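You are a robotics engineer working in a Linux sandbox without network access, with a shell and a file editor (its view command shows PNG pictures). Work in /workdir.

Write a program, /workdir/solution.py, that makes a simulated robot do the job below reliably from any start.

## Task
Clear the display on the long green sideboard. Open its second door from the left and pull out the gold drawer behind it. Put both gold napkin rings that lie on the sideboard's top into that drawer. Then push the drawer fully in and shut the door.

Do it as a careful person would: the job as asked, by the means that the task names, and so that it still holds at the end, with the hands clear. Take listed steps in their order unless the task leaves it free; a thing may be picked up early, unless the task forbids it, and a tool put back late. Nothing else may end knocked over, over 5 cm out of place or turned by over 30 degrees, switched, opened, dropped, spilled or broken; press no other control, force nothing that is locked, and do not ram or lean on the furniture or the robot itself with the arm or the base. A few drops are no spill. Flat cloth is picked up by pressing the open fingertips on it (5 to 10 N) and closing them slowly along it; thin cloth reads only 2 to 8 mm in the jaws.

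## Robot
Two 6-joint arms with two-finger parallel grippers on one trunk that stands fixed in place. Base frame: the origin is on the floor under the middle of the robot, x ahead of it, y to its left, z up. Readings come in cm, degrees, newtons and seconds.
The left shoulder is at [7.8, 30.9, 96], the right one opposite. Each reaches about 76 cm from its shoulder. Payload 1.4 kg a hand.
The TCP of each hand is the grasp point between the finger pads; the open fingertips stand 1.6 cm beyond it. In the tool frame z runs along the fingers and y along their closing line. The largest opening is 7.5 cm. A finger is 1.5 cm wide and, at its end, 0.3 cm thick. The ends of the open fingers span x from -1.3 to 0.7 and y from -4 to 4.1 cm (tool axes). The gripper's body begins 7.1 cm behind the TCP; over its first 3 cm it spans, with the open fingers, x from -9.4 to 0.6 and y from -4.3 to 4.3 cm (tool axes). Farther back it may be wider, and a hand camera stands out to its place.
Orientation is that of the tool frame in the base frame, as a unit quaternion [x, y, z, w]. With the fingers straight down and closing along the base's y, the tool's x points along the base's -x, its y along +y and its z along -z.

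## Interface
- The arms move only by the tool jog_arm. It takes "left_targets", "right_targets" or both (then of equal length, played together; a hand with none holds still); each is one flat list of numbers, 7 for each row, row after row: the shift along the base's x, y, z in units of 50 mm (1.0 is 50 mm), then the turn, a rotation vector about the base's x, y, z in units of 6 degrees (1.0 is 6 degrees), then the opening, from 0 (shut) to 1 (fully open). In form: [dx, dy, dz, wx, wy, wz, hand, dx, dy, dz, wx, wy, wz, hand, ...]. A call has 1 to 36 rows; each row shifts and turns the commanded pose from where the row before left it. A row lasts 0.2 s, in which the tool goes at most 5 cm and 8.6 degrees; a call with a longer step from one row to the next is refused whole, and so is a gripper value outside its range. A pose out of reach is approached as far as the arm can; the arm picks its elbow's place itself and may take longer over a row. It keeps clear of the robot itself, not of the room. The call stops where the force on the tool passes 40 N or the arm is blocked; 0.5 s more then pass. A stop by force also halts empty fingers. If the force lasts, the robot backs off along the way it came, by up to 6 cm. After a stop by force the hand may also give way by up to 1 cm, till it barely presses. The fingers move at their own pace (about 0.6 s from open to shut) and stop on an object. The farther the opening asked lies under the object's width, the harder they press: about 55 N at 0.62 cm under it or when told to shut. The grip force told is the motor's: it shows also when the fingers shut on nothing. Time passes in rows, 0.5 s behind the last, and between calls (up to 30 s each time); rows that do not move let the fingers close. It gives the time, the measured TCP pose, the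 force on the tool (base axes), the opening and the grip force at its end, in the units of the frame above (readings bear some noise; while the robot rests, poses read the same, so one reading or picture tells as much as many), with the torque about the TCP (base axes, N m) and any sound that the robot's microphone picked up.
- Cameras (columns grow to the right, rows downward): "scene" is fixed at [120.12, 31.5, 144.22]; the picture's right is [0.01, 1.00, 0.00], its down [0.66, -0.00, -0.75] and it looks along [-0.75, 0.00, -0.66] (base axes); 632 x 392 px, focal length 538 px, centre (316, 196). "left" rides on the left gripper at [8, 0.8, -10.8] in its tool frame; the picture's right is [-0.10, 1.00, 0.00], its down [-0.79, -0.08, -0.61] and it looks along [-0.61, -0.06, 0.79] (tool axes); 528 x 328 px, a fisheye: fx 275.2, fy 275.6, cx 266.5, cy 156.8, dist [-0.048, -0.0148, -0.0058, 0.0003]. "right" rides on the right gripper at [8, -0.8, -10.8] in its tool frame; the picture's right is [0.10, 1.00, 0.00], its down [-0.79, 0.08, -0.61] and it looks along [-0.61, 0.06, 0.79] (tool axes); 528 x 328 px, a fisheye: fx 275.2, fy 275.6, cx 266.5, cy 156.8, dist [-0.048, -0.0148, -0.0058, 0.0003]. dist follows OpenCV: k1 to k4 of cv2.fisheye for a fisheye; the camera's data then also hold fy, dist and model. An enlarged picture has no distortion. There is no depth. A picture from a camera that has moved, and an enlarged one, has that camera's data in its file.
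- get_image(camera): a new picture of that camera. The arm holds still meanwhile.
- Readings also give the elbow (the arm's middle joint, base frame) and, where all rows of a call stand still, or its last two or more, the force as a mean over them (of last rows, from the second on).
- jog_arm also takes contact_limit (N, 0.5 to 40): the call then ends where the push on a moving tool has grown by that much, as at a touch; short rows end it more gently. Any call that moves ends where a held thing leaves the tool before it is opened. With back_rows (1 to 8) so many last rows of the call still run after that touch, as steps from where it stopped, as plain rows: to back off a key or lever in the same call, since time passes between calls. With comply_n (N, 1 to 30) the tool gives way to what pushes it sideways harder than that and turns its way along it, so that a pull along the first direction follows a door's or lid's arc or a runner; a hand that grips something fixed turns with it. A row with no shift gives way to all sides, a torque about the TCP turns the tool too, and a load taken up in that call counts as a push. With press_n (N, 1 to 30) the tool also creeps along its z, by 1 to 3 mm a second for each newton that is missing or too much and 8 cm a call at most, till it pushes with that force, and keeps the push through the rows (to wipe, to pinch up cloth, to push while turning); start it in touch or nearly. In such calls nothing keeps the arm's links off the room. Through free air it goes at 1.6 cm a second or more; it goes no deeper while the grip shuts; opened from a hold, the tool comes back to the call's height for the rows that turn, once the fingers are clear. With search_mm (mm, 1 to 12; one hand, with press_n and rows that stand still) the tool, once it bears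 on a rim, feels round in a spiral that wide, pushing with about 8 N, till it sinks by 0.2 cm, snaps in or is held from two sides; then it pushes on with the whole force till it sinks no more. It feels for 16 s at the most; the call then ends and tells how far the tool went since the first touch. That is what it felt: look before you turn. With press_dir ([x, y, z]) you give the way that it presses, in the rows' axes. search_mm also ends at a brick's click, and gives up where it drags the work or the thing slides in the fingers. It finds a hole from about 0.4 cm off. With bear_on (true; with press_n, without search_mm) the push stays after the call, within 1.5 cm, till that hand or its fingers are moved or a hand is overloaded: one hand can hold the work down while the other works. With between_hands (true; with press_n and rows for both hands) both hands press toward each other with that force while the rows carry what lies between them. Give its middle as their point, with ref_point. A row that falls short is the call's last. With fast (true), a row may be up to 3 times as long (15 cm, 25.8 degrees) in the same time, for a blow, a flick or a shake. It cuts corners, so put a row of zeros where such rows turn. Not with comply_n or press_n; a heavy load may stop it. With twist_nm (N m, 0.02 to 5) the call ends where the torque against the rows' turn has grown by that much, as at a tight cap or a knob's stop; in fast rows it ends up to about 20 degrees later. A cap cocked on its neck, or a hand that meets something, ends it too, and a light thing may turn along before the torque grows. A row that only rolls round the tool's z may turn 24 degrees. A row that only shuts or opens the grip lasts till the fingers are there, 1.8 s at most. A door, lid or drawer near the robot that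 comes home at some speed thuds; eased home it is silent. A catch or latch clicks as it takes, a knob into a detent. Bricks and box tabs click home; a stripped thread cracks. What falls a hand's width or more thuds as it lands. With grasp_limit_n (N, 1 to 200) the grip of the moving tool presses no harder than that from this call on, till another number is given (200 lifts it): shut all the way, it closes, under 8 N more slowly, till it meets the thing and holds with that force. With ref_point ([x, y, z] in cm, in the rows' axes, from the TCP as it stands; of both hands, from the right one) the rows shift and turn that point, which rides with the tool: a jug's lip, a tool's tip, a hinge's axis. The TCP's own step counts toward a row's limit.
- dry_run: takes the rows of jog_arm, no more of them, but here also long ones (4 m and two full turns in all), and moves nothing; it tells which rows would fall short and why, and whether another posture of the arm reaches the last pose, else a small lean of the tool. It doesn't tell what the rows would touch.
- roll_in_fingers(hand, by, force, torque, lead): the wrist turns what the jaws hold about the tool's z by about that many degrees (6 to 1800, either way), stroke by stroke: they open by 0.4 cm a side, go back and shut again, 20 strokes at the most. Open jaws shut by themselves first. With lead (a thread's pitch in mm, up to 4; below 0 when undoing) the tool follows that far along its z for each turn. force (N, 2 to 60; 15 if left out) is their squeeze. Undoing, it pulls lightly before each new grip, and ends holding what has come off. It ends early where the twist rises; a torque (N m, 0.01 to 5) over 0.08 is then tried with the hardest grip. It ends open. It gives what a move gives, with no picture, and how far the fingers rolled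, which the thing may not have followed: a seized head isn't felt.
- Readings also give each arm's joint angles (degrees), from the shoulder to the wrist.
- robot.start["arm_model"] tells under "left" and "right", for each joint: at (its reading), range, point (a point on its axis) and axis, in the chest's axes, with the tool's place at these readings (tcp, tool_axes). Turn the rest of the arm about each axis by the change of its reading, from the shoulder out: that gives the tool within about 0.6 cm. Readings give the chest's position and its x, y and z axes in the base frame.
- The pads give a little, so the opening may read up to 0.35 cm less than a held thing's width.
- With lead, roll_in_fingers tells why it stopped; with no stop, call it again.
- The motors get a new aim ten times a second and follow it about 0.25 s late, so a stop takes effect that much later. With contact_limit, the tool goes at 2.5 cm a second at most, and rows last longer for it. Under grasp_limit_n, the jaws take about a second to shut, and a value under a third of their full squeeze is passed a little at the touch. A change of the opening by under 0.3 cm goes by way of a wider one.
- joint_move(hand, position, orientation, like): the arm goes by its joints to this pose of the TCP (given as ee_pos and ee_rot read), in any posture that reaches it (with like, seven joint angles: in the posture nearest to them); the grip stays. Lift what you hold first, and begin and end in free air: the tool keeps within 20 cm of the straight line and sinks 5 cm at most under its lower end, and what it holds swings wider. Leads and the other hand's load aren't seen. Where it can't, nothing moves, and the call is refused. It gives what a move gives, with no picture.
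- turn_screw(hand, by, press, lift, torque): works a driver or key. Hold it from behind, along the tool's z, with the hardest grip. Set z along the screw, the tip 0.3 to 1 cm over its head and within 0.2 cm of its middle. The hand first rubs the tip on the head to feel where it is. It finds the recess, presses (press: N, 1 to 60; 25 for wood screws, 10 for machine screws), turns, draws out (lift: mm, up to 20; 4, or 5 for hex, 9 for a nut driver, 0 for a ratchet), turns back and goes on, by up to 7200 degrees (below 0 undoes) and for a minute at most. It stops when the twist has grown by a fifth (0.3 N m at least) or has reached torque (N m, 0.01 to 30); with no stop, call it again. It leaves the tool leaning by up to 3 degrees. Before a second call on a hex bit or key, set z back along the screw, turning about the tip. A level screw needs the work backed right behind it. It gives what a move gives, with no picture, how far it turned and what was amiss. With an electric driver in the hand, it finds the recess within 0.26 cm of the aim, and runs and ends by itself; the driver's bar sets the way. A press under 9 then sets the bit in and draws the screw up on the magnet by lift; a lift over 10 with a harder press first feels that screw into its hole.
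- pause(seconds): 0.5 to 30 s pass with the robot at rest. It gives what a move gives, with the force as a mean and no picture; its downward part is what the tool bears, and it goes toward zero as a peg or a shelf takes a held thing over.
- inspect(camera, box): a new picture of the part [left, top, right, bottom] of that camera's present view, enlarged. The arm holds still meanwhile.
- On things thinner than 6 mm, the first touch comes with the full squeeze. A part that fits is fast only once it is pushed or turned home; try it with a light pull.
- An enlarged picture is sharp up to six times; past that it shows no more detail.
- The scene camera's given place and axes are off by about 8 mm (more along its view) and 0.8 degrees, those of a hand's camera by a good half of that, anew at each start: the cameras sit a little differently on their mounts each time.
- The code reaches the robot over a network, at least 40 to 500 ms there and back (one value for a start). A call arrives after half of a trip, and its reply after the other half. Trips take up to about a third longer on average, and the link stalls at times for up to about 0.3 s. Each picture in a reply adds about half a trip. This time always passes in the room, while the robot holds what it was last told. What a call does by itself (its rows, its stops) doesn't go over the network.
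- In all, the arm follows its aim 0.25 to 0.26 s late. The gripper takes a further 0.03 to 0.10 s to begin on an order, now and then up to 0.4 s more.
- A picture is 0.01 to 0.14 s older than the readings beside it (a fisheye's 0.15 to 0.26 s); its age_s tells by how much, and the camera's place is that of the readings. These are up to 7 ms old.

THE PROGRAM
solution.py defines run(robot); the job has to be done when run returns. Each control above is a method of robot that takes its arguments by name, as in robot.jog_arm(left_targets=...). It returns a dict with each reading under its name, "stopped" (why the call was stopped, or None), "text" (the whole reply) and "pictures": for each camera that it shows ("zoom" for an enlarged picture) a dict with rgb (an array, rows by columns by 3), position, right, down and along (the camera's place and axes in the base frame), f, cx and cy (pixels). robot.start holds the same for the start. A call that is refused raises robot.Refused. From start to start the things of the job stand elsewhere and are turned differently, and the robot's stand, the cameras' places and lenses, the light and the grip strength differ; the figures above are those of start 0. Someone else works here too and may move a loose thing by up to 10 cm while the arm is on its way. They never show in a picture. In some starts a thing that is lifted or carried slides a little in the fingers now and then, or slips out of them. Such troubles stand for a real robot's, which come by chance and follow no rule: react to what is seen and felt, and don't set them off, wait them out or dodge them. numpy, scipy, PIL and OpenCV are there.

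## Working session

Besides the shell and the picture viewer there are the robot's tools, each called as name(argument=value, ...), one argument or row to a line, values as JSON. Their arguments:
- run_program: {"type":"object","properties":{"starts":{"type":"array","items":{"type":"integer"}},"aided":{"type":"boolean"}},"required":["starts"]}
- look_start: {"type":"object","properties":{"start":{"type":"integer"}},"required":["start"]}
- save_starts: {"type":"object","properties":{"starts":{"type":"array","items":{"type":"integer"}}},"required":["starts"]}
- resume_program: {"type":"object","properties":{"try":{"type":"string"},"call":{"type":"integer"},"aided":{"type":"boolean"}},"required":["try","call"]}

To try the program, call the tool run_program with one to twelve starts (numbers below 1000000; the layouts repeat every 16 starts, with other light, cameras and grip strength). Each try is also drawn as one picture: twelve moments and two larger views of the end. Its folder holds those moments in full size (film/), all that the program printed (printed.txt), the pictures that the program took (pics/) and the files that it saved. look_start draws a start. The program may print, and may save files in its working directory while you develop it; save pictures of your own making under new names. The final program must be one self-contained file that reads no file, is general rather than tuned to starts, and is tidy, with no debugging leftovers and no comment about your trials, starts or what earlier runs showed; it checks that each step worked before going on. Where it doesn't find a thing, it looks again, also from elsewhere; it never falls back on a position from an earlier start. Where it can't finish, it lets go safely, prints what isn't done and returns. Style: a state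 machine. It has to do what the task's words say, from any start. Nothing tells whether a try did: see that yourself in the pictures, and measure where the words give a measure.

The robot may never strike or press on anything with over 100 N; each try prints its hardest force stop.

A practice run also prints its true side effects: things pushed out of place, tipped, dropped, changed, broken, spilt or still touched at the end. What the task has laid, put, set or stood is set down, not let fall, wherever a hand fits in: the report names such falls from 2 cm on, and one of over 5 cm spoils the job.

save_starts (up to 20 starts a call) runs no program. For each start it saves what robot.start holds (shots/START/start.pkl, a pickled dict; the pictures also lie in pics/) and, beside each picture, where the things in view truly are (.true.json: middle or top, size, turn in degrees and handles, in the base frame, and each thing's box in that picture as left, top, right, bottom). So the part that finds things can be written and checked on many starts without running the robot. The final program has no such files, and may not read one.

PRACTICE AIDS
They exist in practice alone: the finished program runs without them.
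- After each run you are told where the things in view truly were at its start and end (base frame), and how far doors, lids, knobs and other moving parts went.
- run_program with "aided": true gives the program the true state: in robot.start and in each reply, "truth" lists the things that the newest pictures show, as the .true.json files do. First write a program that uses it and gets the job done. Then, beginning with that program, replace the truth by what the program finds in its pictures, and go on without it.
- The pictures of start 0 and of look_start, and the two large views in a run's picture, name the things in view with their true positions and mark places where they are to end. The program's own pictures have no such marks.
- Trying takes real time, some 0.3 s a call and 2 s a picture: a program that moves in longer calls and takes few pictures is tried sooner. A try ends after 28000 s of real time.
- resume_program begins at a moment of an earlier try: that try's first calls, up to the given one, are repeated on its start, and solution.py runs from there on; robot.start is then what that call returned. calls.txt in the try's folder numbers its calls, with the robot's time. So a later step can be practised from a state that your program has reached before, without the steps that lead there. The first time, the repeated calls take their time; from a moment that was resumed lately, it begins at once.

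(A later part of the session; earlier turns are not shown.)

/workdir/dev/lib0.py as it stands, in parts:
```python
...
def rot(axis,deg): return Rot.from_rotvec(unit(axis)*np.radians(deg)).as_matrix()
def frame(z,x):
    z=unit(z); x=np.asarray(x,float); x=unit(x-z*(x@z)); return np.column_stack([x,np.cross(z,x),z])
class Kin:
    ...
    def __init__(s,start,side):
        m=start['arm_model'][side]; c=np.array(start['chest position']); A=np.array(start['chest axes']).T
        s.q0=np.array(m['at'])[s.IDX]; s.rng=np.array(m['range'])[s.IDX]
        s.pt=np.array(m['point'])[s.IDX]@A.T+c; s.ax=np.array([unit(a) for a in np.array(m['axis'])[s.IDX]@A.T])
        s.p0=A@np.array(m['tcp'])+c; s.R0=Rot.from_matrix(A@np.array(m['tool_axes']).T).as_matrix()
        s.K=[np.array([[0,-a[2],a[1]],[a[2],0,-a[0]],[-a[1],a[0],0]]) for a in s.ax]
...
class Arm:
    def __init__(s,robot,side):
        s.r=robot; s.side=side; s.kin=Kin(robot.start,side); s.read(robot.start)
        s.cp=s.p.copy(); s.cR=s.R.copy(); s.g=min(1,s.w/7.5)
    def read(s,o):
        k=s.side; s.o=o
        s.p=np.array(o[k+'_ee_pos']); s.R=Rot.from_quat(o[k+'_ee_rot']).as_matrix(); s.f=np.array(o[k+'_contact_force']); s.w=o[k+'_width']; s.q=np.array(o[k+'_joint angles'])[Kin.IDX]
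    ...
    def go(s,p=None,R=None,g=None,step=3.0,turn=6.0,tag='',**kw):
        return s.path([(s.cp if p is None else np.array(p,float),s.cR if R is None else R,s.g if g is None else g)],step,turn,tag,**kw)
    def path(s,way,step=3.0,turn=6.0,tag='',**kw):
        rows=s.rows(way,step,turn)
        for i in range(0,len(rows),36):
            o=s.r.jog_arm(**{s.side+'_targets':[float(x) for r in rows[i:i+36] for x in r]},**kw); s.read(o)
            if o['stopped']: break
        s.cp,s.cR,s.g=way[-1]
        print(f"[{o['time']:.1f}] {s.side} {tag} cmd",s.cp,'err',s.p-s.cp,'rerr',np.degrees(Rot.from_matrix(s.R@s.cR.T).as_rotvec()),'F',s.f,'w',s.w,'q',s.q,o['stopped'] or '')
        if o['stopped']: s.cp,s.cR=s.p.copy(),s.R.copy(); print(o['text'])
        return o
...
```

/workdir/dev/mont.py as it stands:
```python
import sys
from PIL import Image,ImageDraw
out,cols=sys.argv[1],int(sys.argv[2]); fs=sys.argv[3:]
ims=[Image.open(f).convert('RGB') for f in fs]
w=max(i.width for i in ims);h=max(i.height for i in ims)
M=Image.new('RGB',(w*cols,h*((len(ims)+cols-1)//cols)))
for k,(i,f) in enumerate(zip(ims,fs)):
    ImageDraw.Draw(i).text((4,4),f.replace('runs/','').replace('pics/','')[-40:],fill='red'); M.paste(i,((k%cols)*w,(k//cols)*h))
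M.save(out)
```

View /workdir/v/a.png

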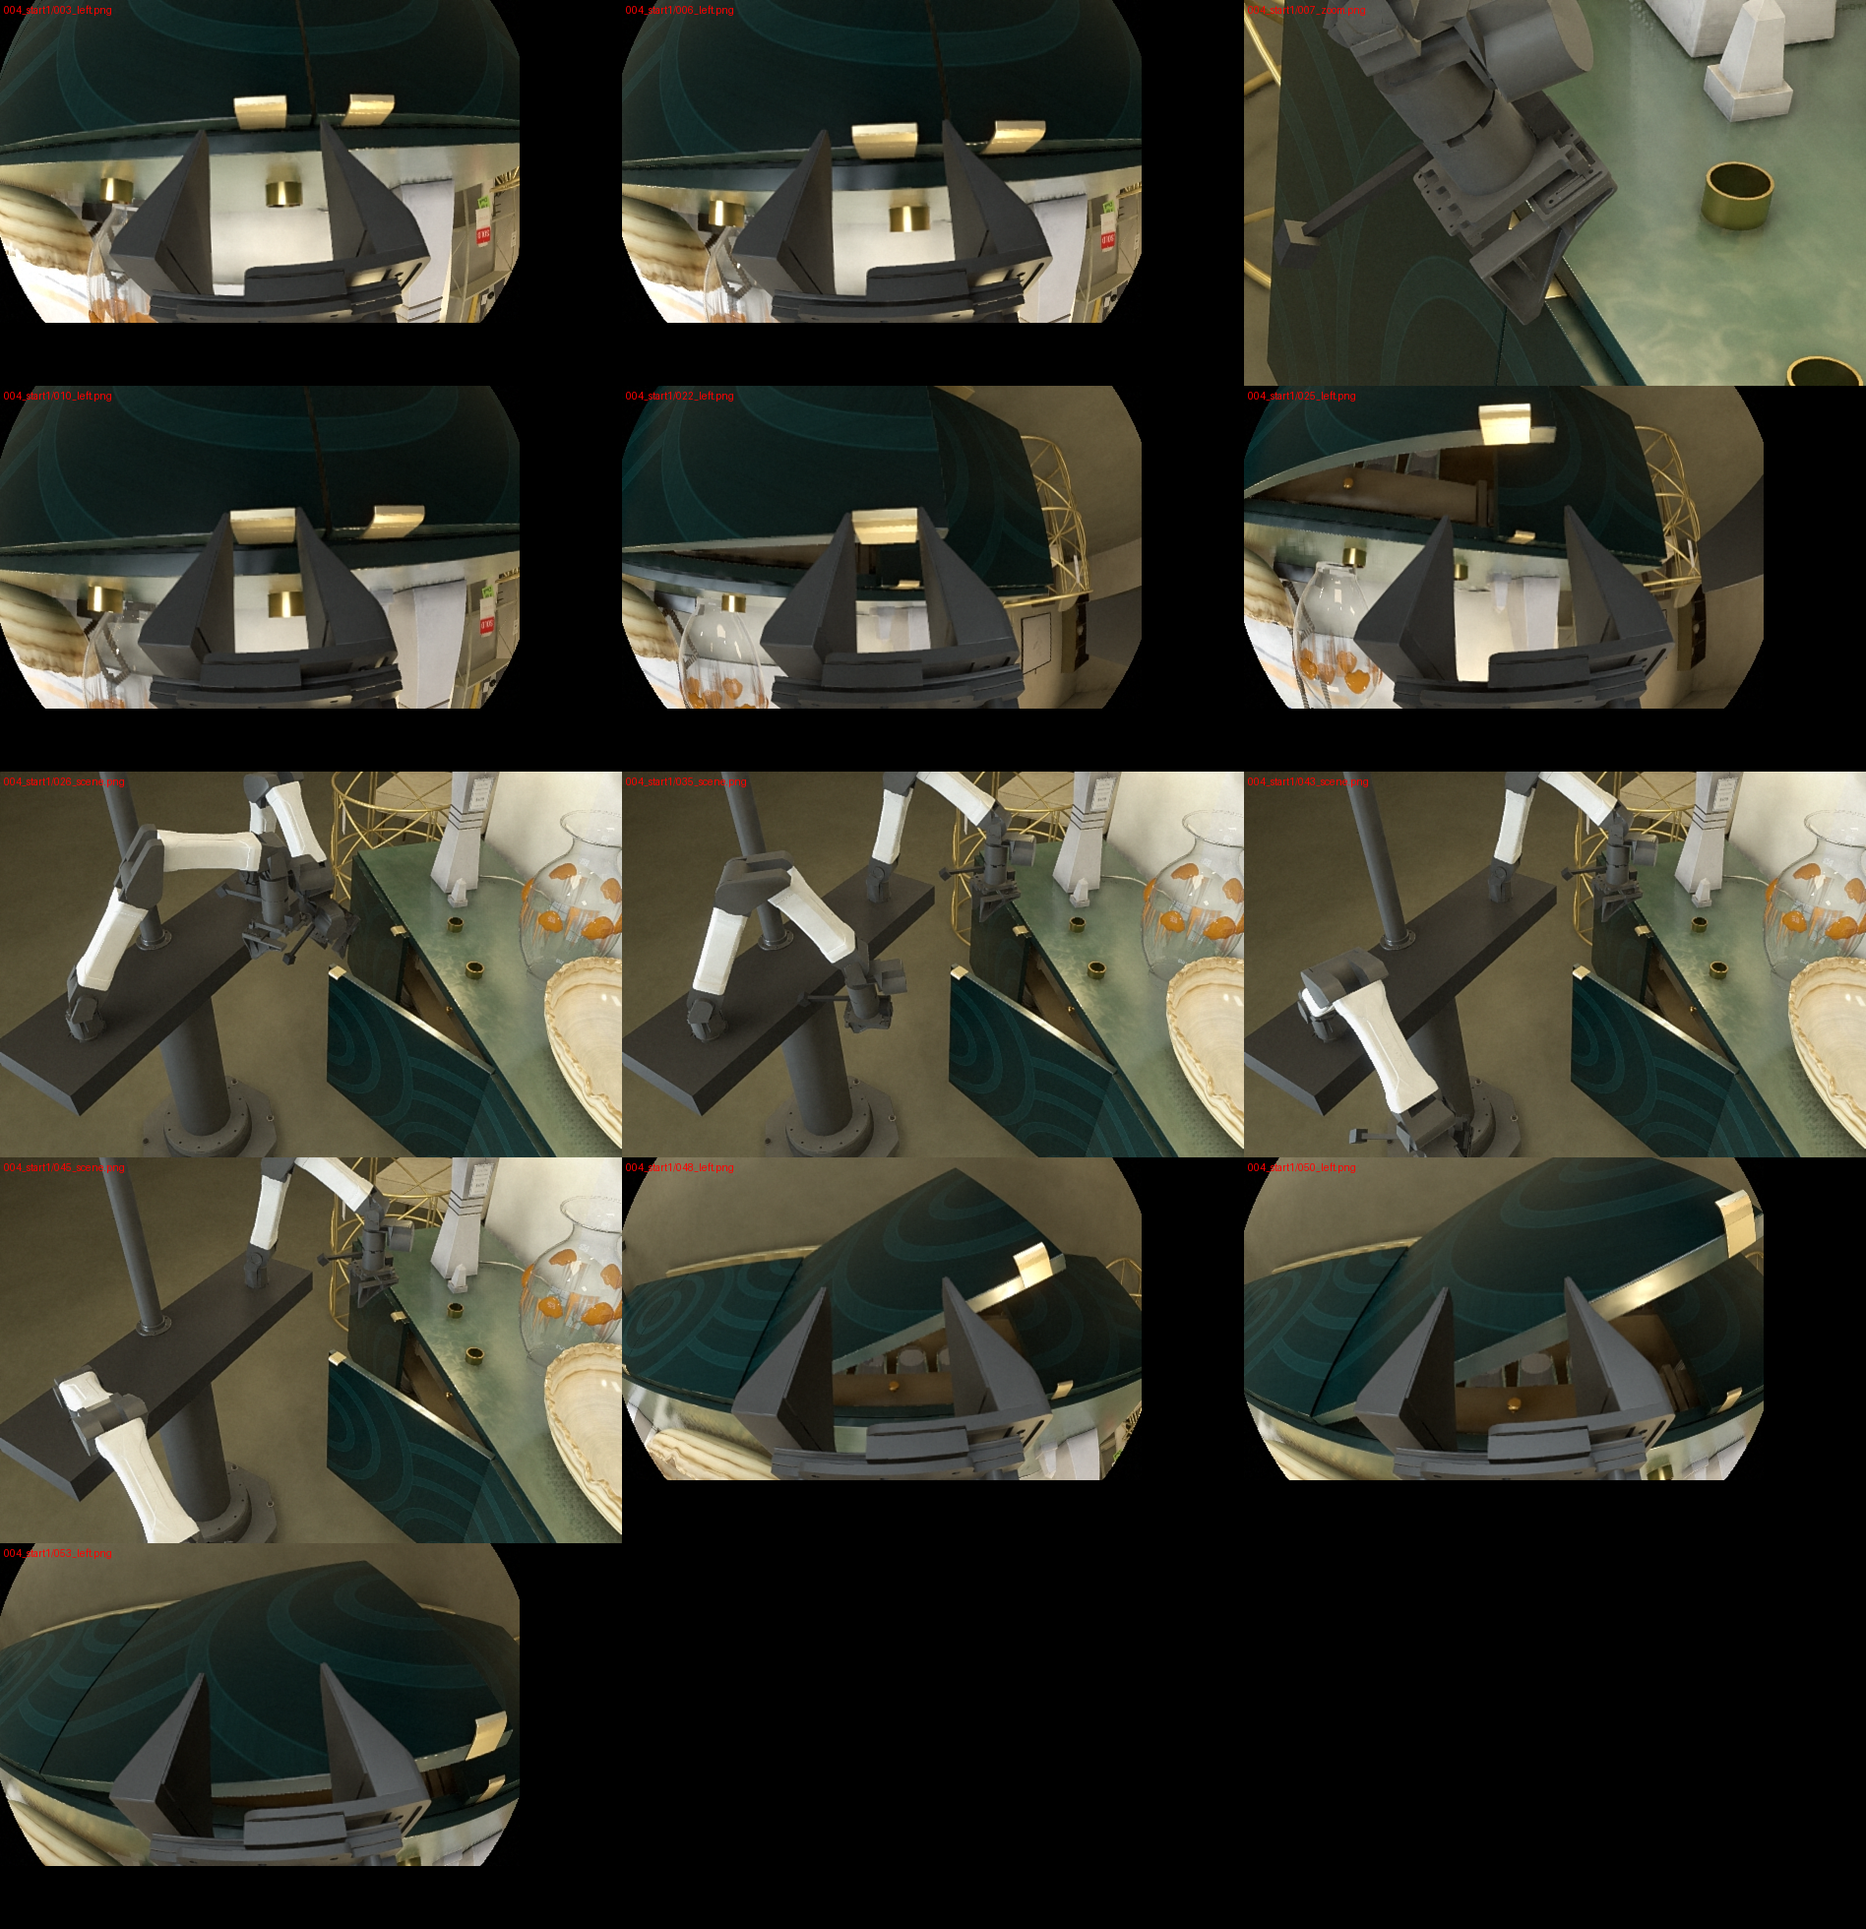

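```bash
cd /workdir; sed -n 18,27p runs/004_start1/calls.txt; python3 - <<'EOF'
import pickle,pprint
st=pickle.load(open('shots/1/start.pkl','rb'))
open('dev/model.py','w').write('MODEL='+repr({k:st[k] for k in ['arm_model','chest position','chest axes']})+'\n')
s=open('dev/lib0.py').read()
s=s.replace("Kin(robot.start,side)","Kin(robot.start if 'arm_model' in robot.start else MODEL,side)")
s=s.replace("""        if o['stopped']: s.cp,s.cR=s.p.copy(),s.R.copy(); print(o['text'])""","""        extra=[l for l in o['text'].split('\\n') if not l.startswith(('left_','right_','time','chest','left joints','right joints'))]
        if extra: print('   ',extra)
        if o['stopped'] or np.linalg.norm(s.p-s.cp)>3: s.cp,s.cR=s.p.copy(),s.R.copy()""")
open('dev/lib0.py','w').write(s)
EOF
cat > dev/e3.py <<'EOF'
def run(robot):
    print(robot.start.keys())
    import os; print(os.getcwd(), os.path.exists('/workdir/dev'))
    O=np.array([45.6,45.3,0]);B=rot(Z,-45); W=lambda *v:O+B@np.array(v,float); D=lambda *v:B@np.array(v,float)
    L=Arm(robot,'left'); Rr=Arm(robot,'right')
    def dp(th,u,n,z): return O+B@(np.array([46.8,2,0])+rot(Z,th)@np.array([u-46.8,n-2,z]))
    def dR(th,t):
        t=np.radians(t); return B@rot(Z,th)@frame([0,np.sin(t),-np.cos(t)],[0,-np.cos(t),-np.sin(t)])
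    def RR(yaw,t):
        t=np.radians(t); return rot(Z,yaw)@frame([np.sin(t),0,-np.cos(t)],[-np.cos(t),0,-np.sin(t)])
    Rr.go([25,-45,100],RR(-30,0))
    L.go(dp(29,6,8,85),RR(0,10),g=0)
    L.go(dp(29,6,8,70),step=2)
    for th in (40,50,60,70,80,90,95):
        o=L.go(dp(th,6+(th-30)*.25,4.5,70.5),RR(-(th-30)*.4,10+(th-30)*.9),step=2,tag=f'push{th}')
        o=robot.inspect(camera='scene',box=[0,0,632,392]) if th in (60,90) else o
        print([t['now'] for t in o['truth'] if 'now' in t])
    L.go(L.cp+D(-10,0,15))
    for p,t in [((20,-22,75),30),((20,-10,72),45)]:
        L.go(W(*p),dR(0,t),g=1); o=robot.get_image(camera='left'); print(o['truth'])
        robot.inspect(camera='left',box=[120,20,420,220])
    robot.get_image(camera='scene')
EOF
cat dev/lib0.py dev/model.py dev/e3.py > solution.py
```

```text
18 19.2 s jog_arm
19 19.3 s get_image
20 20.3 s jog_arm
21 21.7 s jog_arm
22 21.8 s get_image
23 21.9 s get_image
24 24.1 s jog_arm
25 24.2 s get_image
26 25.8 s jog_arm
27 27.8 s jog_arm
```

resume_program(
  try="runs/004_start1",
  call=24,
  aided=true,
)

```text
start 1: the program ran to its end; ended at 50 s after 20 calls; force stops 1, the hardest at 40 N; side effects: none; picture: runs/005_start1/film.png
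truly, at the start (base frame, cm): second sideboard door middle [62.9, 31.3, 48.4], turned to 0.0 degrees (shut 0.0, open 100.0); napkin ring middle [67.1, 40.8, 77.2], turned -19.0 degrees; napkin ring middle [55.8, 57.9, 77.2], turned -105.0 degrees; small marble obelisk middle [51.9, 71.1, 80.5], turned -45.0 degrees
truly, at the end (base frame, cm): second sideboard door middle [65.0, -5.8, 48.4], turned to 98.1 degrees (shut 0.0, open 100.0); coaster drawer middle [78.3, 48.7, 64.8], slid to 0.0 (shut 0.0, open 28.0); napkin ring middle [67.1, 40.8, 77.2], turned -19.0 degrees; napkin ring middle [55.8, 57.9, 77.2], turned -105.0 degrees; tumbler middle [70.7, 46.7, 52.1], turned -45.0 degrees; tumbler middle [77.8, 39.6, 52.1], turned -45.0 degrees; tumbler middle [63.6, 53.7, 52.1], turned -45.0 degrees; tumbler middle [84.9, 32.5, 52.1], turned -45.0 degrees
truly, parts that move: second sideboard door turns from 0 (shut) to 100 (open) degrees: 0 at the start, 0 to 98.1 on the way, 98.1 at the end; first sideboard door turns from 0 (shut) to 108 (open) degrees: 0 at the start, 0 to 0 on the way, 0 at the end; coaster drawer slides from 0 (shut) to 280 (open) mm: 0 at the start, 0 to 0 on the way, 0 at the end; third sideboard door turns from 0 (shut) to 100 (open) degrees: 0 at the start, 0 to 0 on the way, 0 at the end
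 -38.3  95.9   2.9] 
    ['stops so far: 1, the hardest at 40 N']
[97.3, 0.0, 0.0]
[44.0] left  cmd [55.34  3.49 85.5 ] err [-0.   -0.29 -0.44] rerr [-0.14  0.11  0.16] F [ 4.3 -4.  -3. ] w 0.0 q [ 29.3  38.6 112.9 -39.9  93.1   1.4] 
    ['stops so far: 1, the hardest at 40 N']
[47.4] left  cmd [44.19 15.6  75.  ] err [-0.1  -0.09  0.2 ] rerr [ 0.05 -0.43 -0.5 ] F [-3.6  1.2  0.5] w 7.5 q [ 26.9  40.3 106.2  22.8 118.5  68.8] 
    ['stops so far: 1, the hardest at 40 N']
[{'name': 'second sideboard door', 'centre': [65.0, -5.8, 48.4], 'handles': [[53.7, -24.9, 73.5]], 'moves': 'turns', 'axis': [0.0, 0.0, 1.0], 'pivot': [80.1, 13.7, 0.0], 'now': 98.1, 'shut_open': [0.0, 100.0]}, {'name': 'coaster drawer', 'centre': [78.3, 48.7, 64.8], 'handles': [[63.8, 34.3, 66.8]], 'moves': 'slides', 'axis': [-0.71, -0.71, 0.0], 'now': 0.0, 'shut_open': [0.0, 28.0]}, {'name': 'napkin ring', 'centre': [67.1, 40.8, 77.2], 'size': [4.4, 4.4, 2.5], 'yaw': -19.0, 'tilt': 0, 'foot_top_z': [76.0, 78.5]}, {'name': 'napkin ring', 'centre': [55.8, 57.9, 77.2], 'size': [4.4, 4.4, 2.5], 'yaw': -105.0, 'tilt': 0, 'foot_top_z': [76.0, 78.5]}]
[49.2] left  cmd [52.67 24.09 72.  ] err [-0.43 -0.22  0.29] rerr [-0.64  0.26 -0.18] F [-4.8  0.9  3.1] w 7.5 q [ 16.7  50.  102.7   2.1 127.9  52.9] 
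    ['stops so far: 1, the hardest at 40 N']
[{'name': 'second sideboard door', 'centre': [65.0, -5.8, 48.4], 'handles': [[53.7, -24.9, 73.5]], 'moves': 'turns', 'axis': [0.0, 0.0, 1.0], 'pivot': [80.1, 13.7, 0.0], 'now': 98.1, 'shut_open': [0.0, 100.0]}, {'name': 'coaster drawer', 'centre': [78.3, 48.7, 64.8], 'handles': [[63.8, 34.3, 66.8]], 'moves': 'slides', 'axis': [-0.71, -0.71, 0.0], 'now': 0.0, 'shut_open': [0.0, 28.0]}, {'name': 'napkin ring', 'centre': [67.1, 40.8, 77.2], 'size': [4.4, 4.4, 2.5], 'yaw': -19.0, 'tilt': 0, 'foot_top_z': [76.0, 78.5]}, {'name': 'napkin ring', 'centre': [55.8, 57.9, 77.2], 'size': [4.4, 4.4, 2.5], 'yaw': -105.0, 'tilt': 0, 'foot_top_z': [76.0, 78.5]}, {'name': 'tumbler', 'centre': [70.7, 46.7, 52.1], 'size': [8.0, 7.8, 9.2], 'yaw': -45.0, 'tilt': 0, 'foot_top_z': [47.5, 56.7]}, {'name': 'tumbler', 'centre': [77.8, 39.6, 52.1], 'size': [8.0, 7.8, 9.2], 'yaw': -45.0, 'tilt': 0, 'foot_top_z': [47.5, 56.7]}, {'name': 'tumbler', 'centre': [63.6, 53.7, 52.1], 'size': [8.0, 7.8, 9.2], 'yaw': -45.0, 'tilt': 0, 'foot_top_z': [47.5, 56.7]}, {'name': 'tumbler', 'centre': [84.9, 32.5, 52.1], 'size': [8.0, 7.8, 9.2], 'yaw': -45.0, 'tilt': 0, 'foot_top_z': [47.5, 56.7]}]
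```

```bash
cd /workdir; grep -v "^\[{" runs/005_start1/printed.txt | cut -c1-330 | head -30;  python3 dev/mont.py v/a.png 3 $(ls runs/005_start1/pics/*.png | tail -7 | sed '3d'); tail -12 runs/005_start1/calls.txt; ls runs/005_start1/pics
```

```text
dict_keys(['stopped', 'text', 'time', 'left_ee_pos', 'left_ee_rot', 'left_contact_force', 'left_torque', 'left_width', 'left_grip_force', 'left_joint angles', 'left_elbow', 'right_ee_pos', 'right_ee_rot', 'right_contact_force', 'right_torque', 'right_width', 'right_grip_force', 'right_joint angles', 'right_elbow', "left joints a
/workdir/runs/005_start1 True
[28.1] right  cmd [ 25. -45. 100.] err [-0.06  0.25  0.12] rerr [-0.22  0.06  0.09] F [-4.2  3.5 -2.9] w 7.5 q [-36.5   2.5  97.2  80.2  90.2  -6.6] 
[30.4] left  cmd [42.54 30.64 85.  ] err [-0.09  0.02  0.23] rerr [0.09 0.48 0.24] F [3.4 0.6 0.2] w 0.0 q [ -0.9  26.3 100.8  43.3  90.   -0.7] 
[32.5] left  cmd [42.54 30.64 70.  ] err [0.13 0.12 0.28] rerr [ 0.13  0.13 -0.22] F [-2.8 -0.5  1.7] w 0.0 q [ -1.   46.1 108.7  15.3  89.9  -1.2] 
[34.3] left push40 cmd [42.17 19.45 70.5 ] err [-0.26  0.26 -0.53] rerr [ 0.2   1.26 -0.39] F [ 3.7 -0.3 -1.9] w 0.0 q [ 16.3  43.6 116.1   3.   93.7  11.4] 
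[42.1]
[35.7] left push50 cmd [44.23 12.99 70.5 ] err [-0.17  0.29  0.27] rerr [ 0.35  0.71 -0.32] F [-2.9  2.1  2.7] w 0.0 q [ 25.3  44.2 114.8  -5.   97.9  15.1] 
[51.0]
[37.1] left push60 cmd [47.29  7.42 70.5 ] err [-0.1   0.16  0.36] rerr [ 0.26  0.65 -0.16] F [-4.   3.8  2.5] w 0.0 q [ 31.1  48.9 109.  -12.7 101.1  15.4] 
[61.6, 0.0]
[38.4] left push70 cmd [51.14  2.87 70.5 ] err [-0.33  0.2   0.22] rerr [ 0.32  0.96 -0.03] F [-3.5  3.4  3.2] w 0.0 q [ 33.9  55.2 101.4 -20.2 102.6  12.9] 
[71.2, 0.0]
[39.5] left push80 cmd [55.49 -0.56 70.5 ] err [-0.17  0.12  0.35] rerr [0.48 0.59 0.34] F [-2.9  3.4  2.3] w 0.0 q [ 34.5  62.7  91.9 -28.  102.1   8.6] 
[83.3, 0.0]
[40.8] left push90 cmd [60.1  -2.85 70.5 ] err [-1.7   0.4   0.49] rerr [1.47 3.13 0.95] F [ 0.9 -1.3  0. ] w 0.0 q [ 34.   68.4  84.4 -32.9  99.5   5.4] stopped in row 3 (left hand): the force on the tool passed its limit at 40 N (the readings are from after the stop); the commanded pose is now the measured one
    ['stops so far: 1, the hardest at 40 N', 'stopped in row 3 (left hand): the force on the tool passed its limit at 40 N (the readings are from after the stop); the commanded pose is now the measured one']
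[89.1, 0.0]
[42.1] left push95 cmd [62.41 -3.58 70.5 ] err [-0.2  -0.01  0.13] rerr [-0.14  0.7   0.35] F [-6.8  2.9  4.4] w 0.0 q [ 32.2  76.5  74.  -38.3  95.9   2.9] 
    ['stops so far: 1, the hardest at 40 N']
[97.3, 0.0, 0.0]
[44.0] left  cmd [55.34  3.49 85.5 ] err [-0.   -0.29 -0.44] rerr [-0.14  0.11  0.16] F [ 4.3 -4.  -3. ] w 0.0 q [ 29.3  38.6 112.9 -39.9  93.1   1.4] 
    ['stops so far: 1, the hardest at 40 N']
[47.4] left  cmd [44.19 15.6  75.  ] err [-0.1  -0.09  0.2 ] rerr [ 0.05 -0.43 -0.5 ] F [-3.6  1.2  0.5] w 7.5 q [ 26.9  40.3 106.2  22.8 118.5  68.8] 
    ['stops so far: 1, the hardest at 40 N']
[49.2] left  cmd [52.67 24.09 72.  ] err [-0.43 -0.22  0.29] rerr [-0.64  0.26 -0.18] F [-4.8  0.9  3.1] w 7.5 q [ 16.7  50.  102.7   2.1 127.9  52.9] 
    ['stops so far: 1, the hardest at 40 N']
33 39.5 s jog_arm
34 40.8 s jog_arm
35 40.9 s inspect
36 42.1 s jog_arm
37 44.0 s jog_arm
38 47.4 s jog_arm
39 47.5 s get_image
40 47.6 s inspect
41 49.2 s jog_arm
42 49.3 s get_image
43 49.4 s inspect
44 49.5 s get_image
038_zoom.json
038_zoom.png
043_zoom.json
043_zoom.png
048_left.json
048_left.png
049_zoom.json
049_zoom.png
051_left.json
051_left.png
052_zoom.json
052_zoom.png
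053_scene.json
053_scene.png
```

View /workdir/v/a.png

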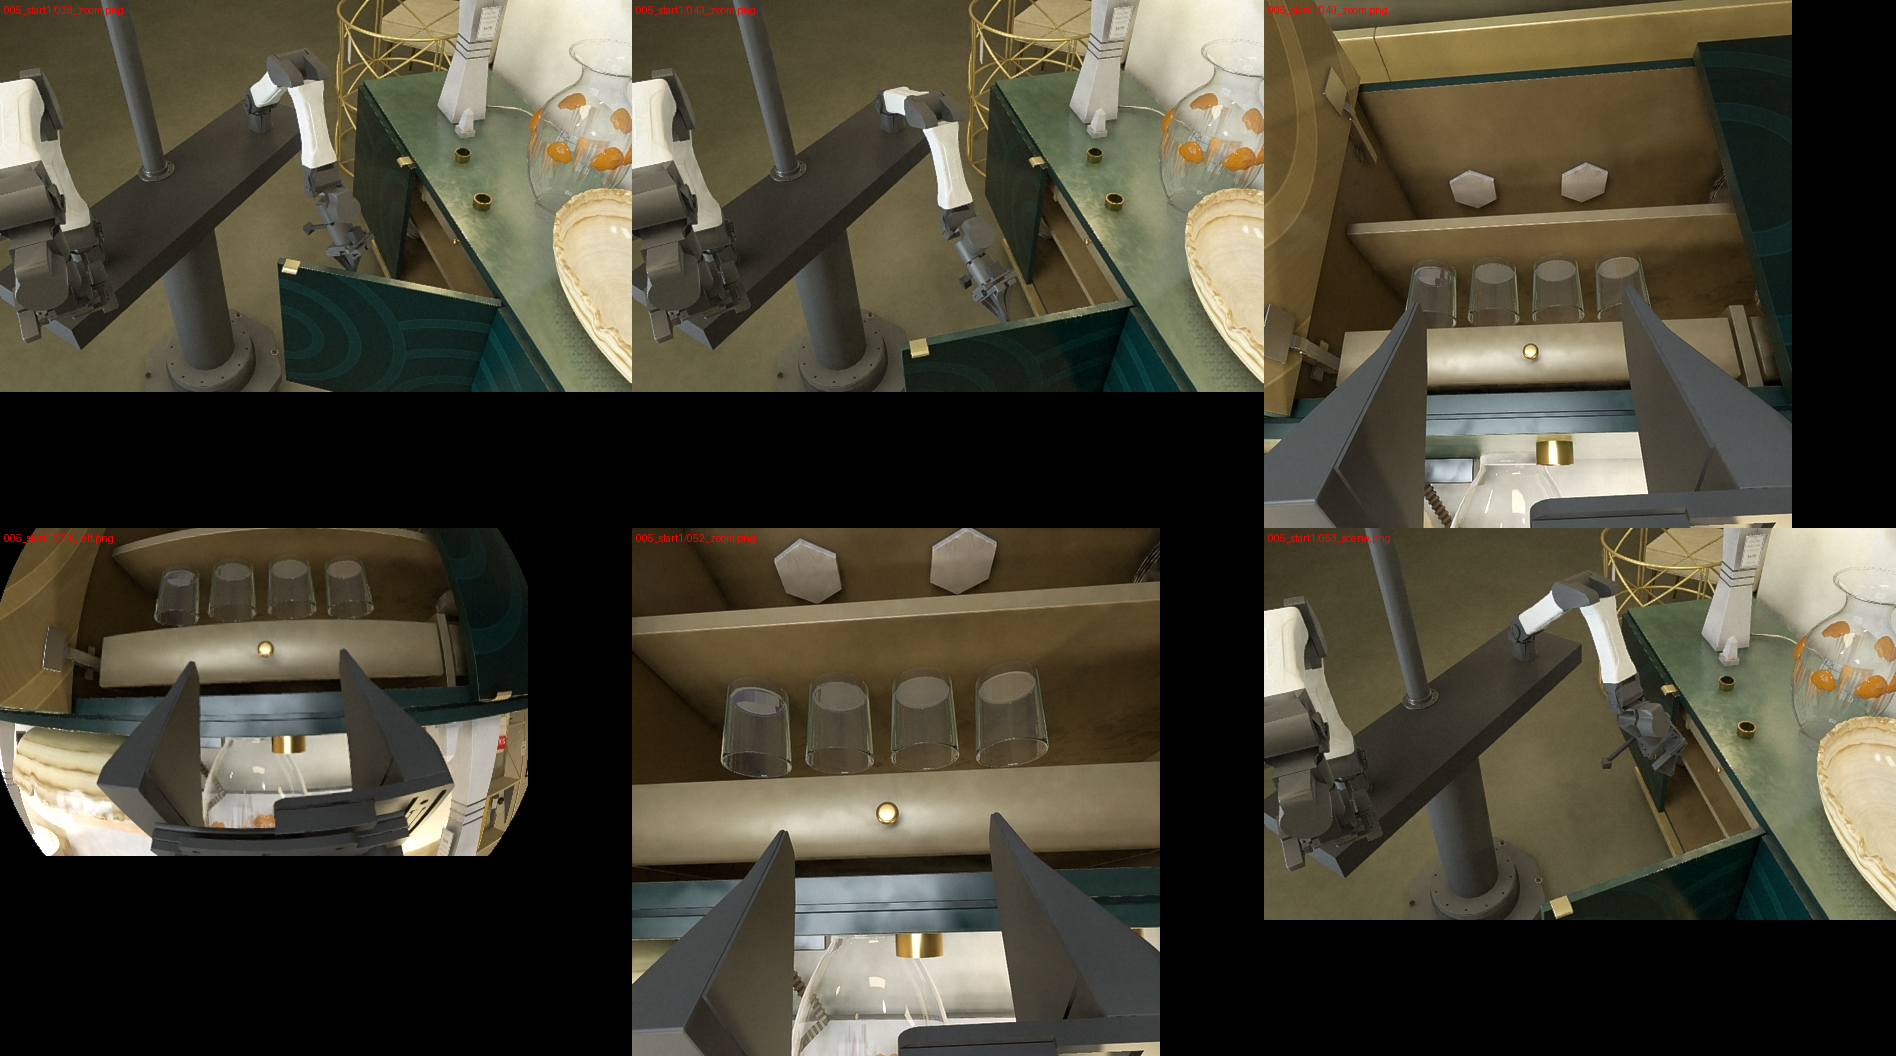

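```bash
cd /workdir; cat > dev/e4.py <<'EOF'
def run(robot):
    O=np.array([45.6,45.3,0]);B=rot(Z,-45); W=lambda *v:O+B@np.array(v,float); D=lambda *v:B@np.array(v,float)
    L=Arm(robot,'left'); Rr=Arm(robot,'right')
    def dR(th,t):
        t=np.radians(t); return B@rot(Z,th)@frame([0,np.sin(t),-np.cos(t)],[0,-np.cos(t),-np.sin(t)])
    L.go(W(20.6,-4,68.5),dR(-15,70),g=.5)
    robot.get_image(camera='left')
    L.go(W(20.6,2,66.8),step=1);robot.get_image(camera='left')
    L.go(W(20.6,4.6,66.8),step=.5,contact_limit=12);robot.get_image(camera='left')
    L.go(g=0); L.go(g=0);robot.get_image(camera='left')
    for d in (1,3,6,12,18,24):
        o=L.go(W(20.6,4.6-d,66.8),dR(-15-d,70-d),step=1,tag=f'pull{d}')
        print([t['now'] for t in o['truth'] if 'now' in t])
    L.go(g=.6);L.go(L.cp+D(0,-3,0));L.go(L.cp+D(0,0,18))
    L.go(W(20,-12,88),dR(0,0),g=1);o=robot.get_image(camera='left');print(o['truth'])
    robot.inspect(camera='left',box=[100,0,430,260])
    L.go(W(15,-5,88),dR(-45,0),g=1);o=robot.get_image(camera='left');print(o['truth'])
    L.go(W(-5,-15,95),dR(-45,0),g=1)
    o=robot.inspect(camera='scene',box=[300,140,560,360]);print(o['truth'])
EOF
cat dev/lib0.py dev/model.py dev/e4.py > solution.py
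```

```text
(no output)
```

resume_program(
  try="runs/005_start1",
  call=41,
  aided=true,
)

```text
start 1: the program ran to its end; ended at 77 s after 25 calls; force stops 1, the hardest at 40 N; side effects: none; picture: runs/006_start1/film.png
truly, at the start (base frame, cm): second sideboard door middle [62.9, 31.3, 48.4], turned to 0.0 degrees (shut 0.0, open 100.0); napkin ring middle [67.1, 40.8, 77.2], turned -19.0 degrees; napkin ring middle [55.8, 57.9, 77.2], turned -105.0 degrees; small marble obelisk middle [51.9, 71.1, 80.5], turned -45.0 degrees
truly, at the end (base frame, cm): second sideboard door middle [65.0, -5.8, 48.4], turned to 98.1 degrees (shut 0.0, open 100.0); coaster drawer middle [63.1, 33.5, 64.8], slid to 21.45 (shut 0.0, open 28.0); napkin ring middle [67.1, 40.8, 77.2], turned -19.0 degrees; inner drawer top [61.7, 32.1, 64.0], turned -45.0 degrees; napkin ring middle [55.8, 57.9, 77.2], turned -105.0 degrees; marble coaster middle [46.4, 39.3, 64.4], turned -45.0 degrees; small marble obelisk middle [51.9, 71.1, 80.5], turned -45.0 degrees
truly, parts that move: second sideboard door turns from 0 (shut) to 100 (open) degrees: 0 at the start, 0 to 98.1 on the way, 98.1 at the end; coaster drawer slides from 0 (shut) to 280 (open) mm: 0 at the start, 0 to 214.5 on the way, 214.5 at the end; third sideboard door turns from 0 (shut) to 100 (open) degrees: 0 at the start, 0 to 0 on the way, 0 at the end
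80.1, 13.7, 0.0], 'now': 98.1, 'shut_open': [0.0, 100.0]}, {'name': 'coaster drawer', 'centre': [63.1, 33.5, 64.8], 'handles': [[48.7, 19.1, 66.8]], 'moves': 'slides', 'axis': [-0.71, -0.71, 0.0], 'now': 21.45, 'shut_open': [0.0, 28.0]}, {'name': 'napkin ring', 'centre': [67.1, 40.8, 77.2], 'size': [4.4, 4.4, 2.5], 'yaw': -19.0, 'tilt': 0, 'foot_top_z': [76.0, 78.5]}, {'name': 'inner drawer', 'top': [61.7, 32.1, 64.0], 'size': [40.4, 28.0], 'yaw': -45.0}, {'name': 'napkin ring', 'centre': [55.8, 57.9, 77.2], 'size': [4.4, 4.4, 2.5], 'yaw': -105.0, 'tilt': 0, 'foot_top_z': [76.0, 78.5]}, {'name': 'marble coaster', 'centre': [46.4, 39.3, 64.4], 'size': [8.7, 10.0, 0.8], 'yaw': -45.0, 'tilt': 0, 'foot_top_z': [63.9, 64.8]}, {'name': 'marble coaster', 'centre': [68.8, 16.8, 64.4], 'size': [8.7, 10.0, 0.8], 'yaw': -45.0, 'tilt': 0, 'foot_top_z': [63.9, 64.8]}, {'name': 'tall glass vase', 'centre': [84.4, 48.9, 97.1], 'size': [23.7, 23.2, 42.3], 'yaw': -45.0, 'tilt': 0, 'foot_top_z': [76.0, 118.3]}, {'name': 'small marble obelisk', 'centre': [51.9, 71.1, 80.5], 'size': [4.5, 4.5, 9.0], 'yaw': -45.0, 'tilt': 0, 'foot_top_z': [76.0, 85.0]}, {'name': 'tumbler', 'centre': [63.6, 53.7, 52.1], 'size': [8.0, 7.8, 9.2], 'yaw': -45.0, 'tilt': 0, 'foot_top_z': [47.5, 56.7]}]
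[76.5] left  cmd [31.46 38.23 95.  ] err [ 0.69  0.36 -0.25] rerr [ 0.8  -0.8   0.23] F [4.6 0.5 1.6] w 7.49 q [-15.4   9.4 101.7  67.9  90.6 -15.3] 
    ['stops so far: 1, the hardest at 40 N']
[{'name': 'second sideboard door', 'centre': [65.0, -5.8, 48.4], 'handles': [[53.7, -24.9, 73.5]], 'moves': 'turns', 'axis': [0.0, 0.0, 1.0], 'pivot': [80.1, 13.7, 0.0], 'now': 98.1, 'shut_open': [0.0, 100.0]}, {'name': 'coaster drawer', 'centre': [63.1, 33.5, 64.8], 'handles': [[48.7, 19.1, 66.8]], 'moves': 'slides', 'axis': [-0.71, -0.71, 0.0], 'now': 21.45, 'shut_open': [0.0, 28.0]}, {'name': 'napkin ring', 'centre': [67.1, 40.8, 77.2], 'size': [4.4, 4.4, 2.5], 'yaw': -19.0, 'tilt': 0, 'foot_top_z': [76.0, 78.5]}, {'name': 'inner drawer', 'top': [61.7, 32.1, 64.0], 'size': [40.4, 28.0], 'yaw': -45.0}, {'name': 'napkin ring', 'centre': [55.8, 57.9, 77.2], 'size': [4.4, 4.4, 2.5], 'yaw': -105.0, 'tilt': 0, 'foot_top_z': [76.0, 78.5]}, {'name': 'marble coaster', 'centre': [46.4, 39.3, 64.4], 'size': [8.7, 10.0, 0.8], 'yaw': -45.0, 'tilt': 0, 'foot_top_z': [63.9, 64.8]}, {'name': 'small marble obelisk', 'centre': [51.9, 71.1, 80.5], 'size': [4.5, 4.5, 9.0], 'yaw': -45.0, 'tilt': 0, 'foot_top_z': [76.0, 85.0]}]
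```

```bash
cd /workdir; grep -v "^\[{" runs/006_start1/printed.txt | grep -v "stops so far: 1, the hardest at 40 N'\]" | cut -c1-330 | head -30;  python3 dev/mont.py v/a.png 3 $(ls runs/006_start1/pics/*.png | tail -8 )
```

```text
[50.8] left  cmd [57.34 27.91 68.5 ] err [ 0.11  0.12 -0.22] rerr [ 0.35 -0.15  0.51] F [-2.  -0.6  0.2] w 3.8 q [ 13.2  68.9 108.5 -61.  130.8  17.7] 
[52.9] left  cmd [61.58 32.15 66.8 ] err [0.53 0.23 0.32] rerr [ 0.2  -1.21  0.5 ] F [-4.2 -1.1  3.6] w 3.8 q [  6.3  75.   96.1 -58.  124.4  14. ] 
[54.8] left  cmd [63.42 33.99 66.8 ] err [-0.08 -0.52 -0.54] rerr [ 0.41  0.43 -0.21] F [-8.2 -3.4  4.3] w 3.79 q [  4.6  77.   91.4 -54.3 122.2  12.8] 
[55.8] left  cmd [63.42 33.99 66.8 ] err [-0.21 -0.02 -0.6 ] rerr [0.62 0.78 0.58] F [-7.8 -1.9  4.8] w 1.7 q [  4.2  77.   91.3 -53.7 122.7  12.8] 
[56.6] left  cmd [63.42 33.99 66.8 ] err [-0.21 -0.02 -0.6 ] rerr [0.62 0.78 0.58] F [-7.8 -2.3  4.9] w 1.7 q [  4.2  77.   91.3 -53.7 122.7  12.8] 
[57.7] left pull1 cmd [62.71 33.28 66.8 ] err [ 0.46  0.62 -0.51] rerr [ 0.94 -0.24  1.28] F [ 7.7 -0.4 -0.6] w 1.7 q [  4.2  76.8  91.7 -54.2 122.4  12.8] 
[98.1, 0.03]
[58.8] left pull3 cmd [61.3  31.86 66.8 ] err [ 0.68  0.65 -0.5 ] rerr [ 0.17 -1.12  0.83] F [ 7.6 -0.3 -2.2] w 1.69 q [  5.   74.5  96.3 -55.2 119.9  13.8] 
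[98.1, 1.62]
[59.9] left pull6 cmd [59.18 29.74 66.8 ] err [ 0.81  0.81 -0.46] rerr [-0.22 -1.76  1.8 ] F [ 6.8 -0.1 -3.4] w 1.68 q [  6.9  71.4 102.2 -55.3 119.1  15.7] 
[98.1, 4.38]
[61.7] left pull12 cmd [54.93 25.5  66.8 ] err [ 0.73  0.94 -0.4 ] rerr [-0.41 -1.91  2.29] F [ 5.3  0.8 -4. ] w 1.66 q [ 11.2  65.3 112.7 -53.7 116.3  17.9] 
[98.1, 10.25]
[63.7] left pull18 cmd [50.69 21.26 66.8 ] err [ 1.    1.34 -0.29] rerr [ 0.54 -2.2   3.11] F [ 3.8  1.9 -3.7] w 1.64 q [ 16.3  60.4 119.6 -49.9 115.1  19.6] 
[98.1, 15.72]
[65.5] left pull24 cmd [46.45 17.02 66.8 ] err [ 1.08  1.58 -0.19] rerr [ 1.42 -2.27  3.28] F [ 2.3  3.4 -4.1] w 1.58 q [ 22.3  55.8 124.4 -43.7 113.8  21.5] 
[98.1, 21.45]
[66.5] left  cmd [46.45 17.02 66.8 ] err [ 0.61  0.46 -0.43] rerr [ 0.5  -1.09  1.16] F [ 1.5 -0.5 -3.1] w 4.49 q [ 23.3  55.8 124.5 -43.1 112.   21.6] 
[67.4] left  cmd [44.33 14.89 66.8 ] err [ 0.34  0.32 -0.69] rerr [ 0.39 -0.23  0.14] F [ 0.8  0.2 -4.7] w 4.49 q [ 28.   55.2 126.6 -42.6 114.2  24.9] 
[69.2] left  cmd [44.33 14.89 84.8 ] err [ 0.18  0.52 -0.89] rerr [0.62 0.3  0.13] F [-1.1  3.2 -4. ] w 4.49 q [ 27.9  17.7 127.9  -5.9 114.   24.8] 
[71.8] left  cmd [51.26 22.67 88.  ] err [ 0.27  0.31 -0.02] rerr [ 0.88 -0.63 -0.23] F [-10.8   0.8  -1.3] w 7.49 q [ 4.9 54.1 48.2 77.2 90.9 49.8] 
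[74.2] left  cmd [52.67 31.16 88.  ] err [ 0.16  0.19 -0.04] rerr [ 0.57 -1.15  0.11] F [-12.2  -0.8  -1.7] w 7.49 q [-1.3 66.  25.5 87.4 90.6 -1.2] 
[76.5] left  cmd [31.46 38.23 95.  ] err [ 0.69  0.36 -0.25] rerr [ 0.8  -0.8   0.23] F [4.6 0.5 1.6] w 7.49 q [-15.4   9.4 101.7  67.9  90.6 -15.3] 
```

View /workdir/v/a.png

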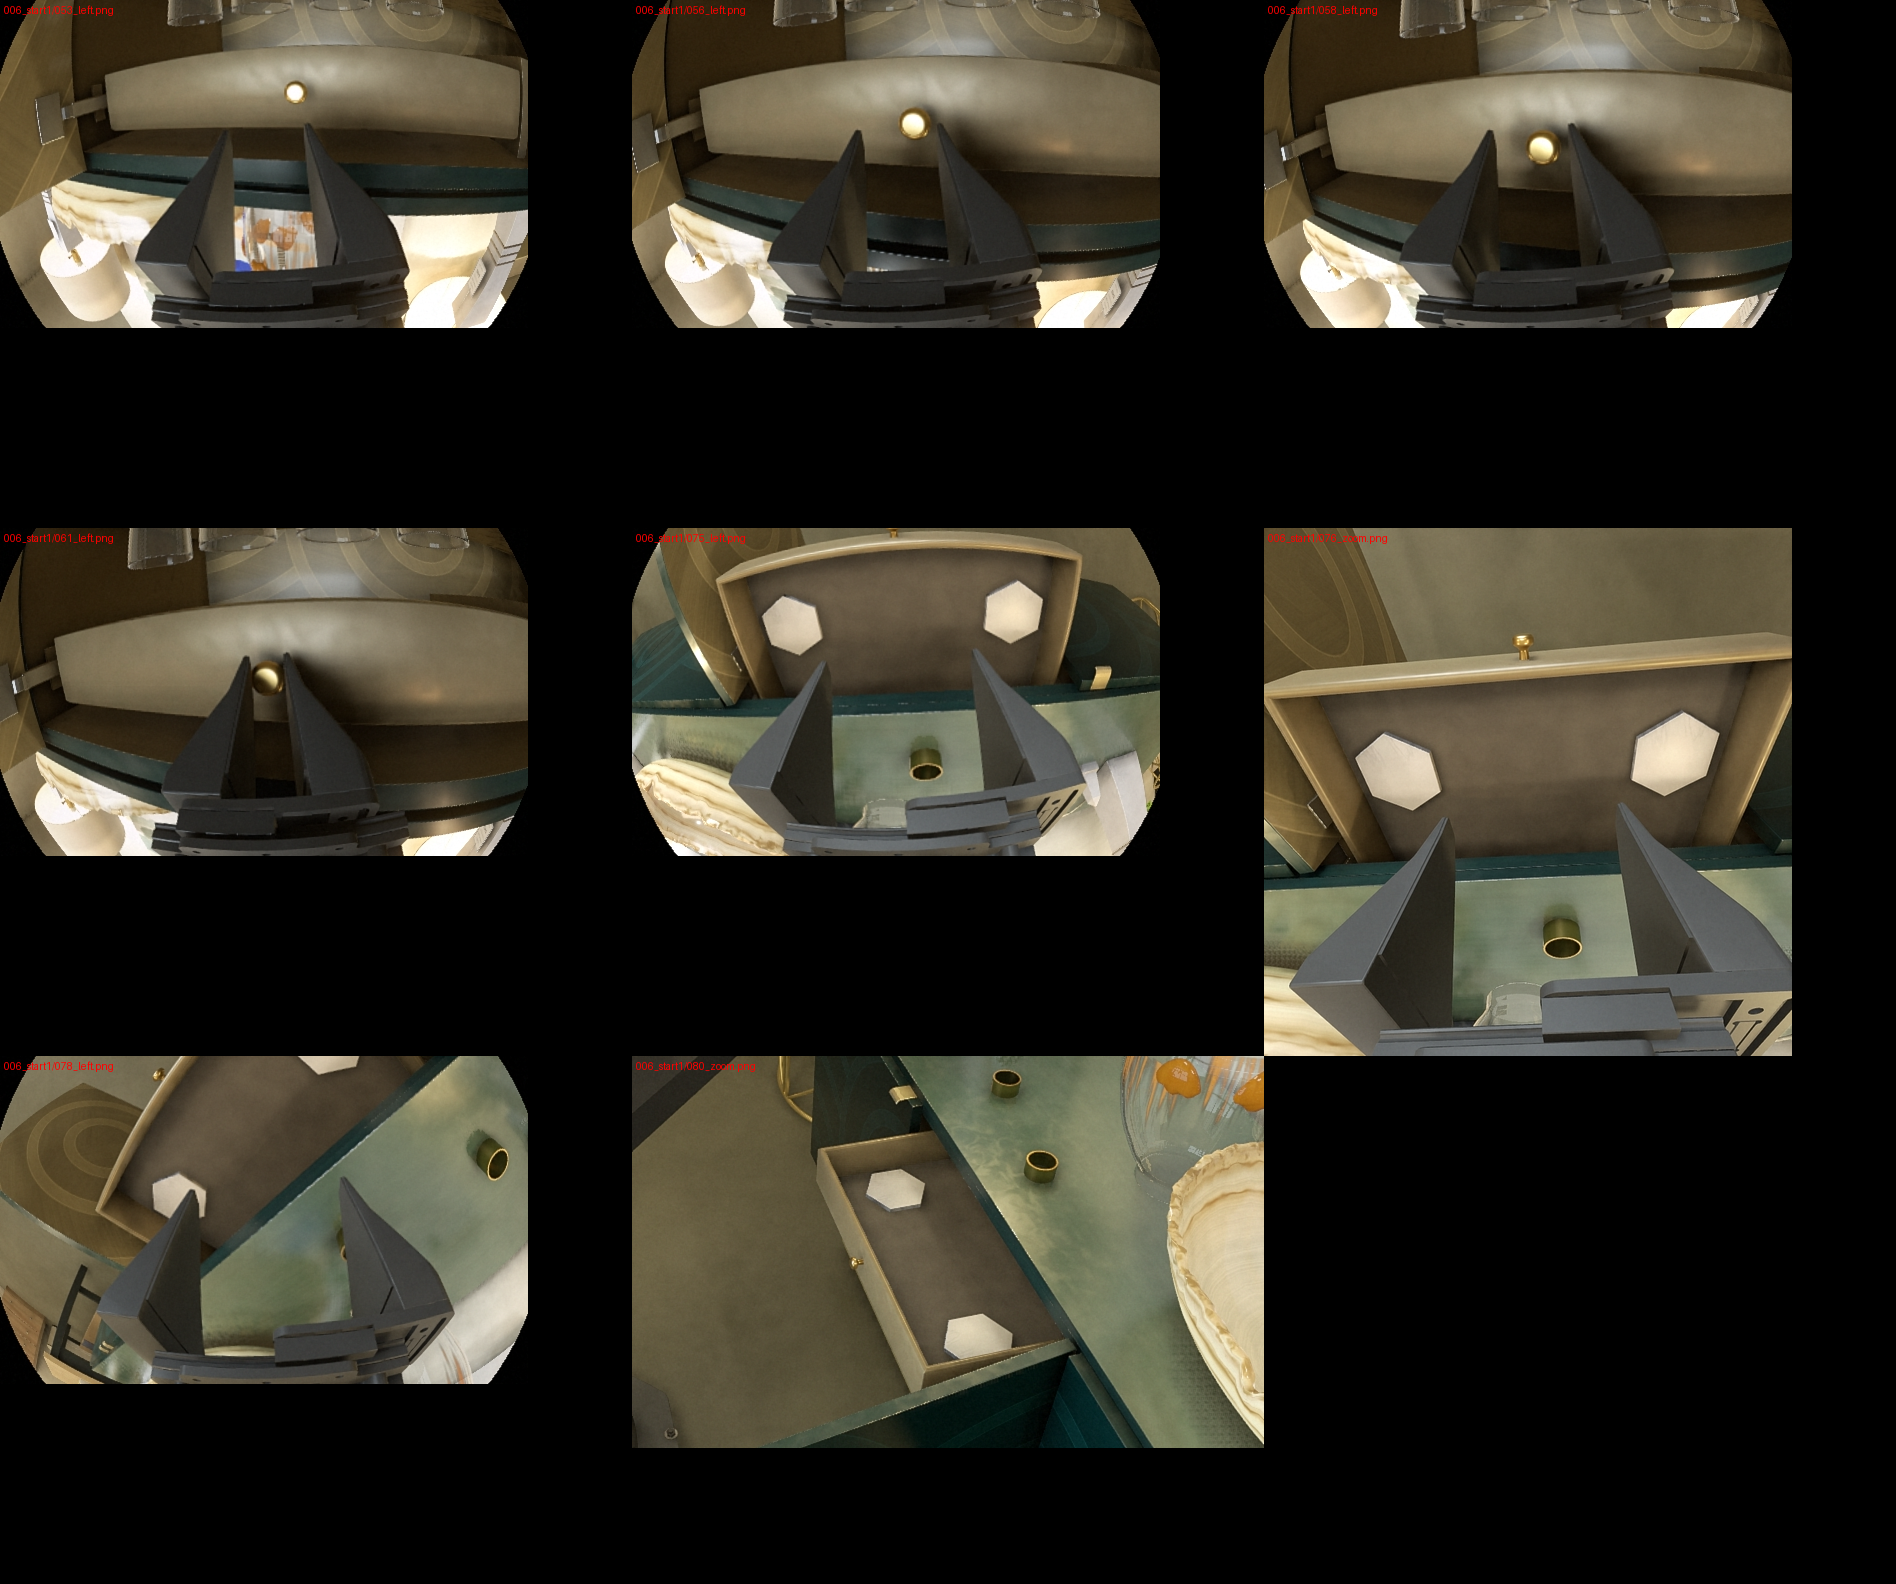

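```bash
cd /workdir; cat > dev/crop.py <<'EOF'
import sys,cv2,numpy as np
f=sys.argv[1]; x0,y0,x1,y1,k=map(int,sys.argv[2:7])
im=cv2.imread(f)[y0:y1,x0:x1]; im=cv2.resize(im,None,fx=k,fy=k,interpolation=cv2.INTER_CUBIC)
for x in range((x0//20+1)*20,x1,20): cv2.line(im,((x-x0)*k,0),((x-x0)*k,6),(0,0,255)); cv2.putText(im,str(x),((x-x0)*k-10,16),0,.33,(0,0,255))
for y in range((y0//20+1)*20,y1,20): cv2.line(im,(0,(y-y0)*k),(6,(y-y0)*k),(0,0,255)); cv2.putText(im,str(y),(8,(y-y0)*k+4),0,.33,(0,0,255))
cv2.imwrite('v/a.png',im)
EOF
python3 dev/crop.py runs/006_start1/pics/080_zoom.png 160 0 632 392 2; cat runs/006_start1/pics/080_zoom.json
```

```text
{"position": [86.77, -70.67, 165.95], "right": [0.8594, 0.5113, 0.0], "down": [0.3247, -0.5457, -0.7725], "along": [-0.395, 0.6639, -0.635], "f": 959.5, "cx": 112.9, "cy": 99.8, "age_s": 0.02}
```

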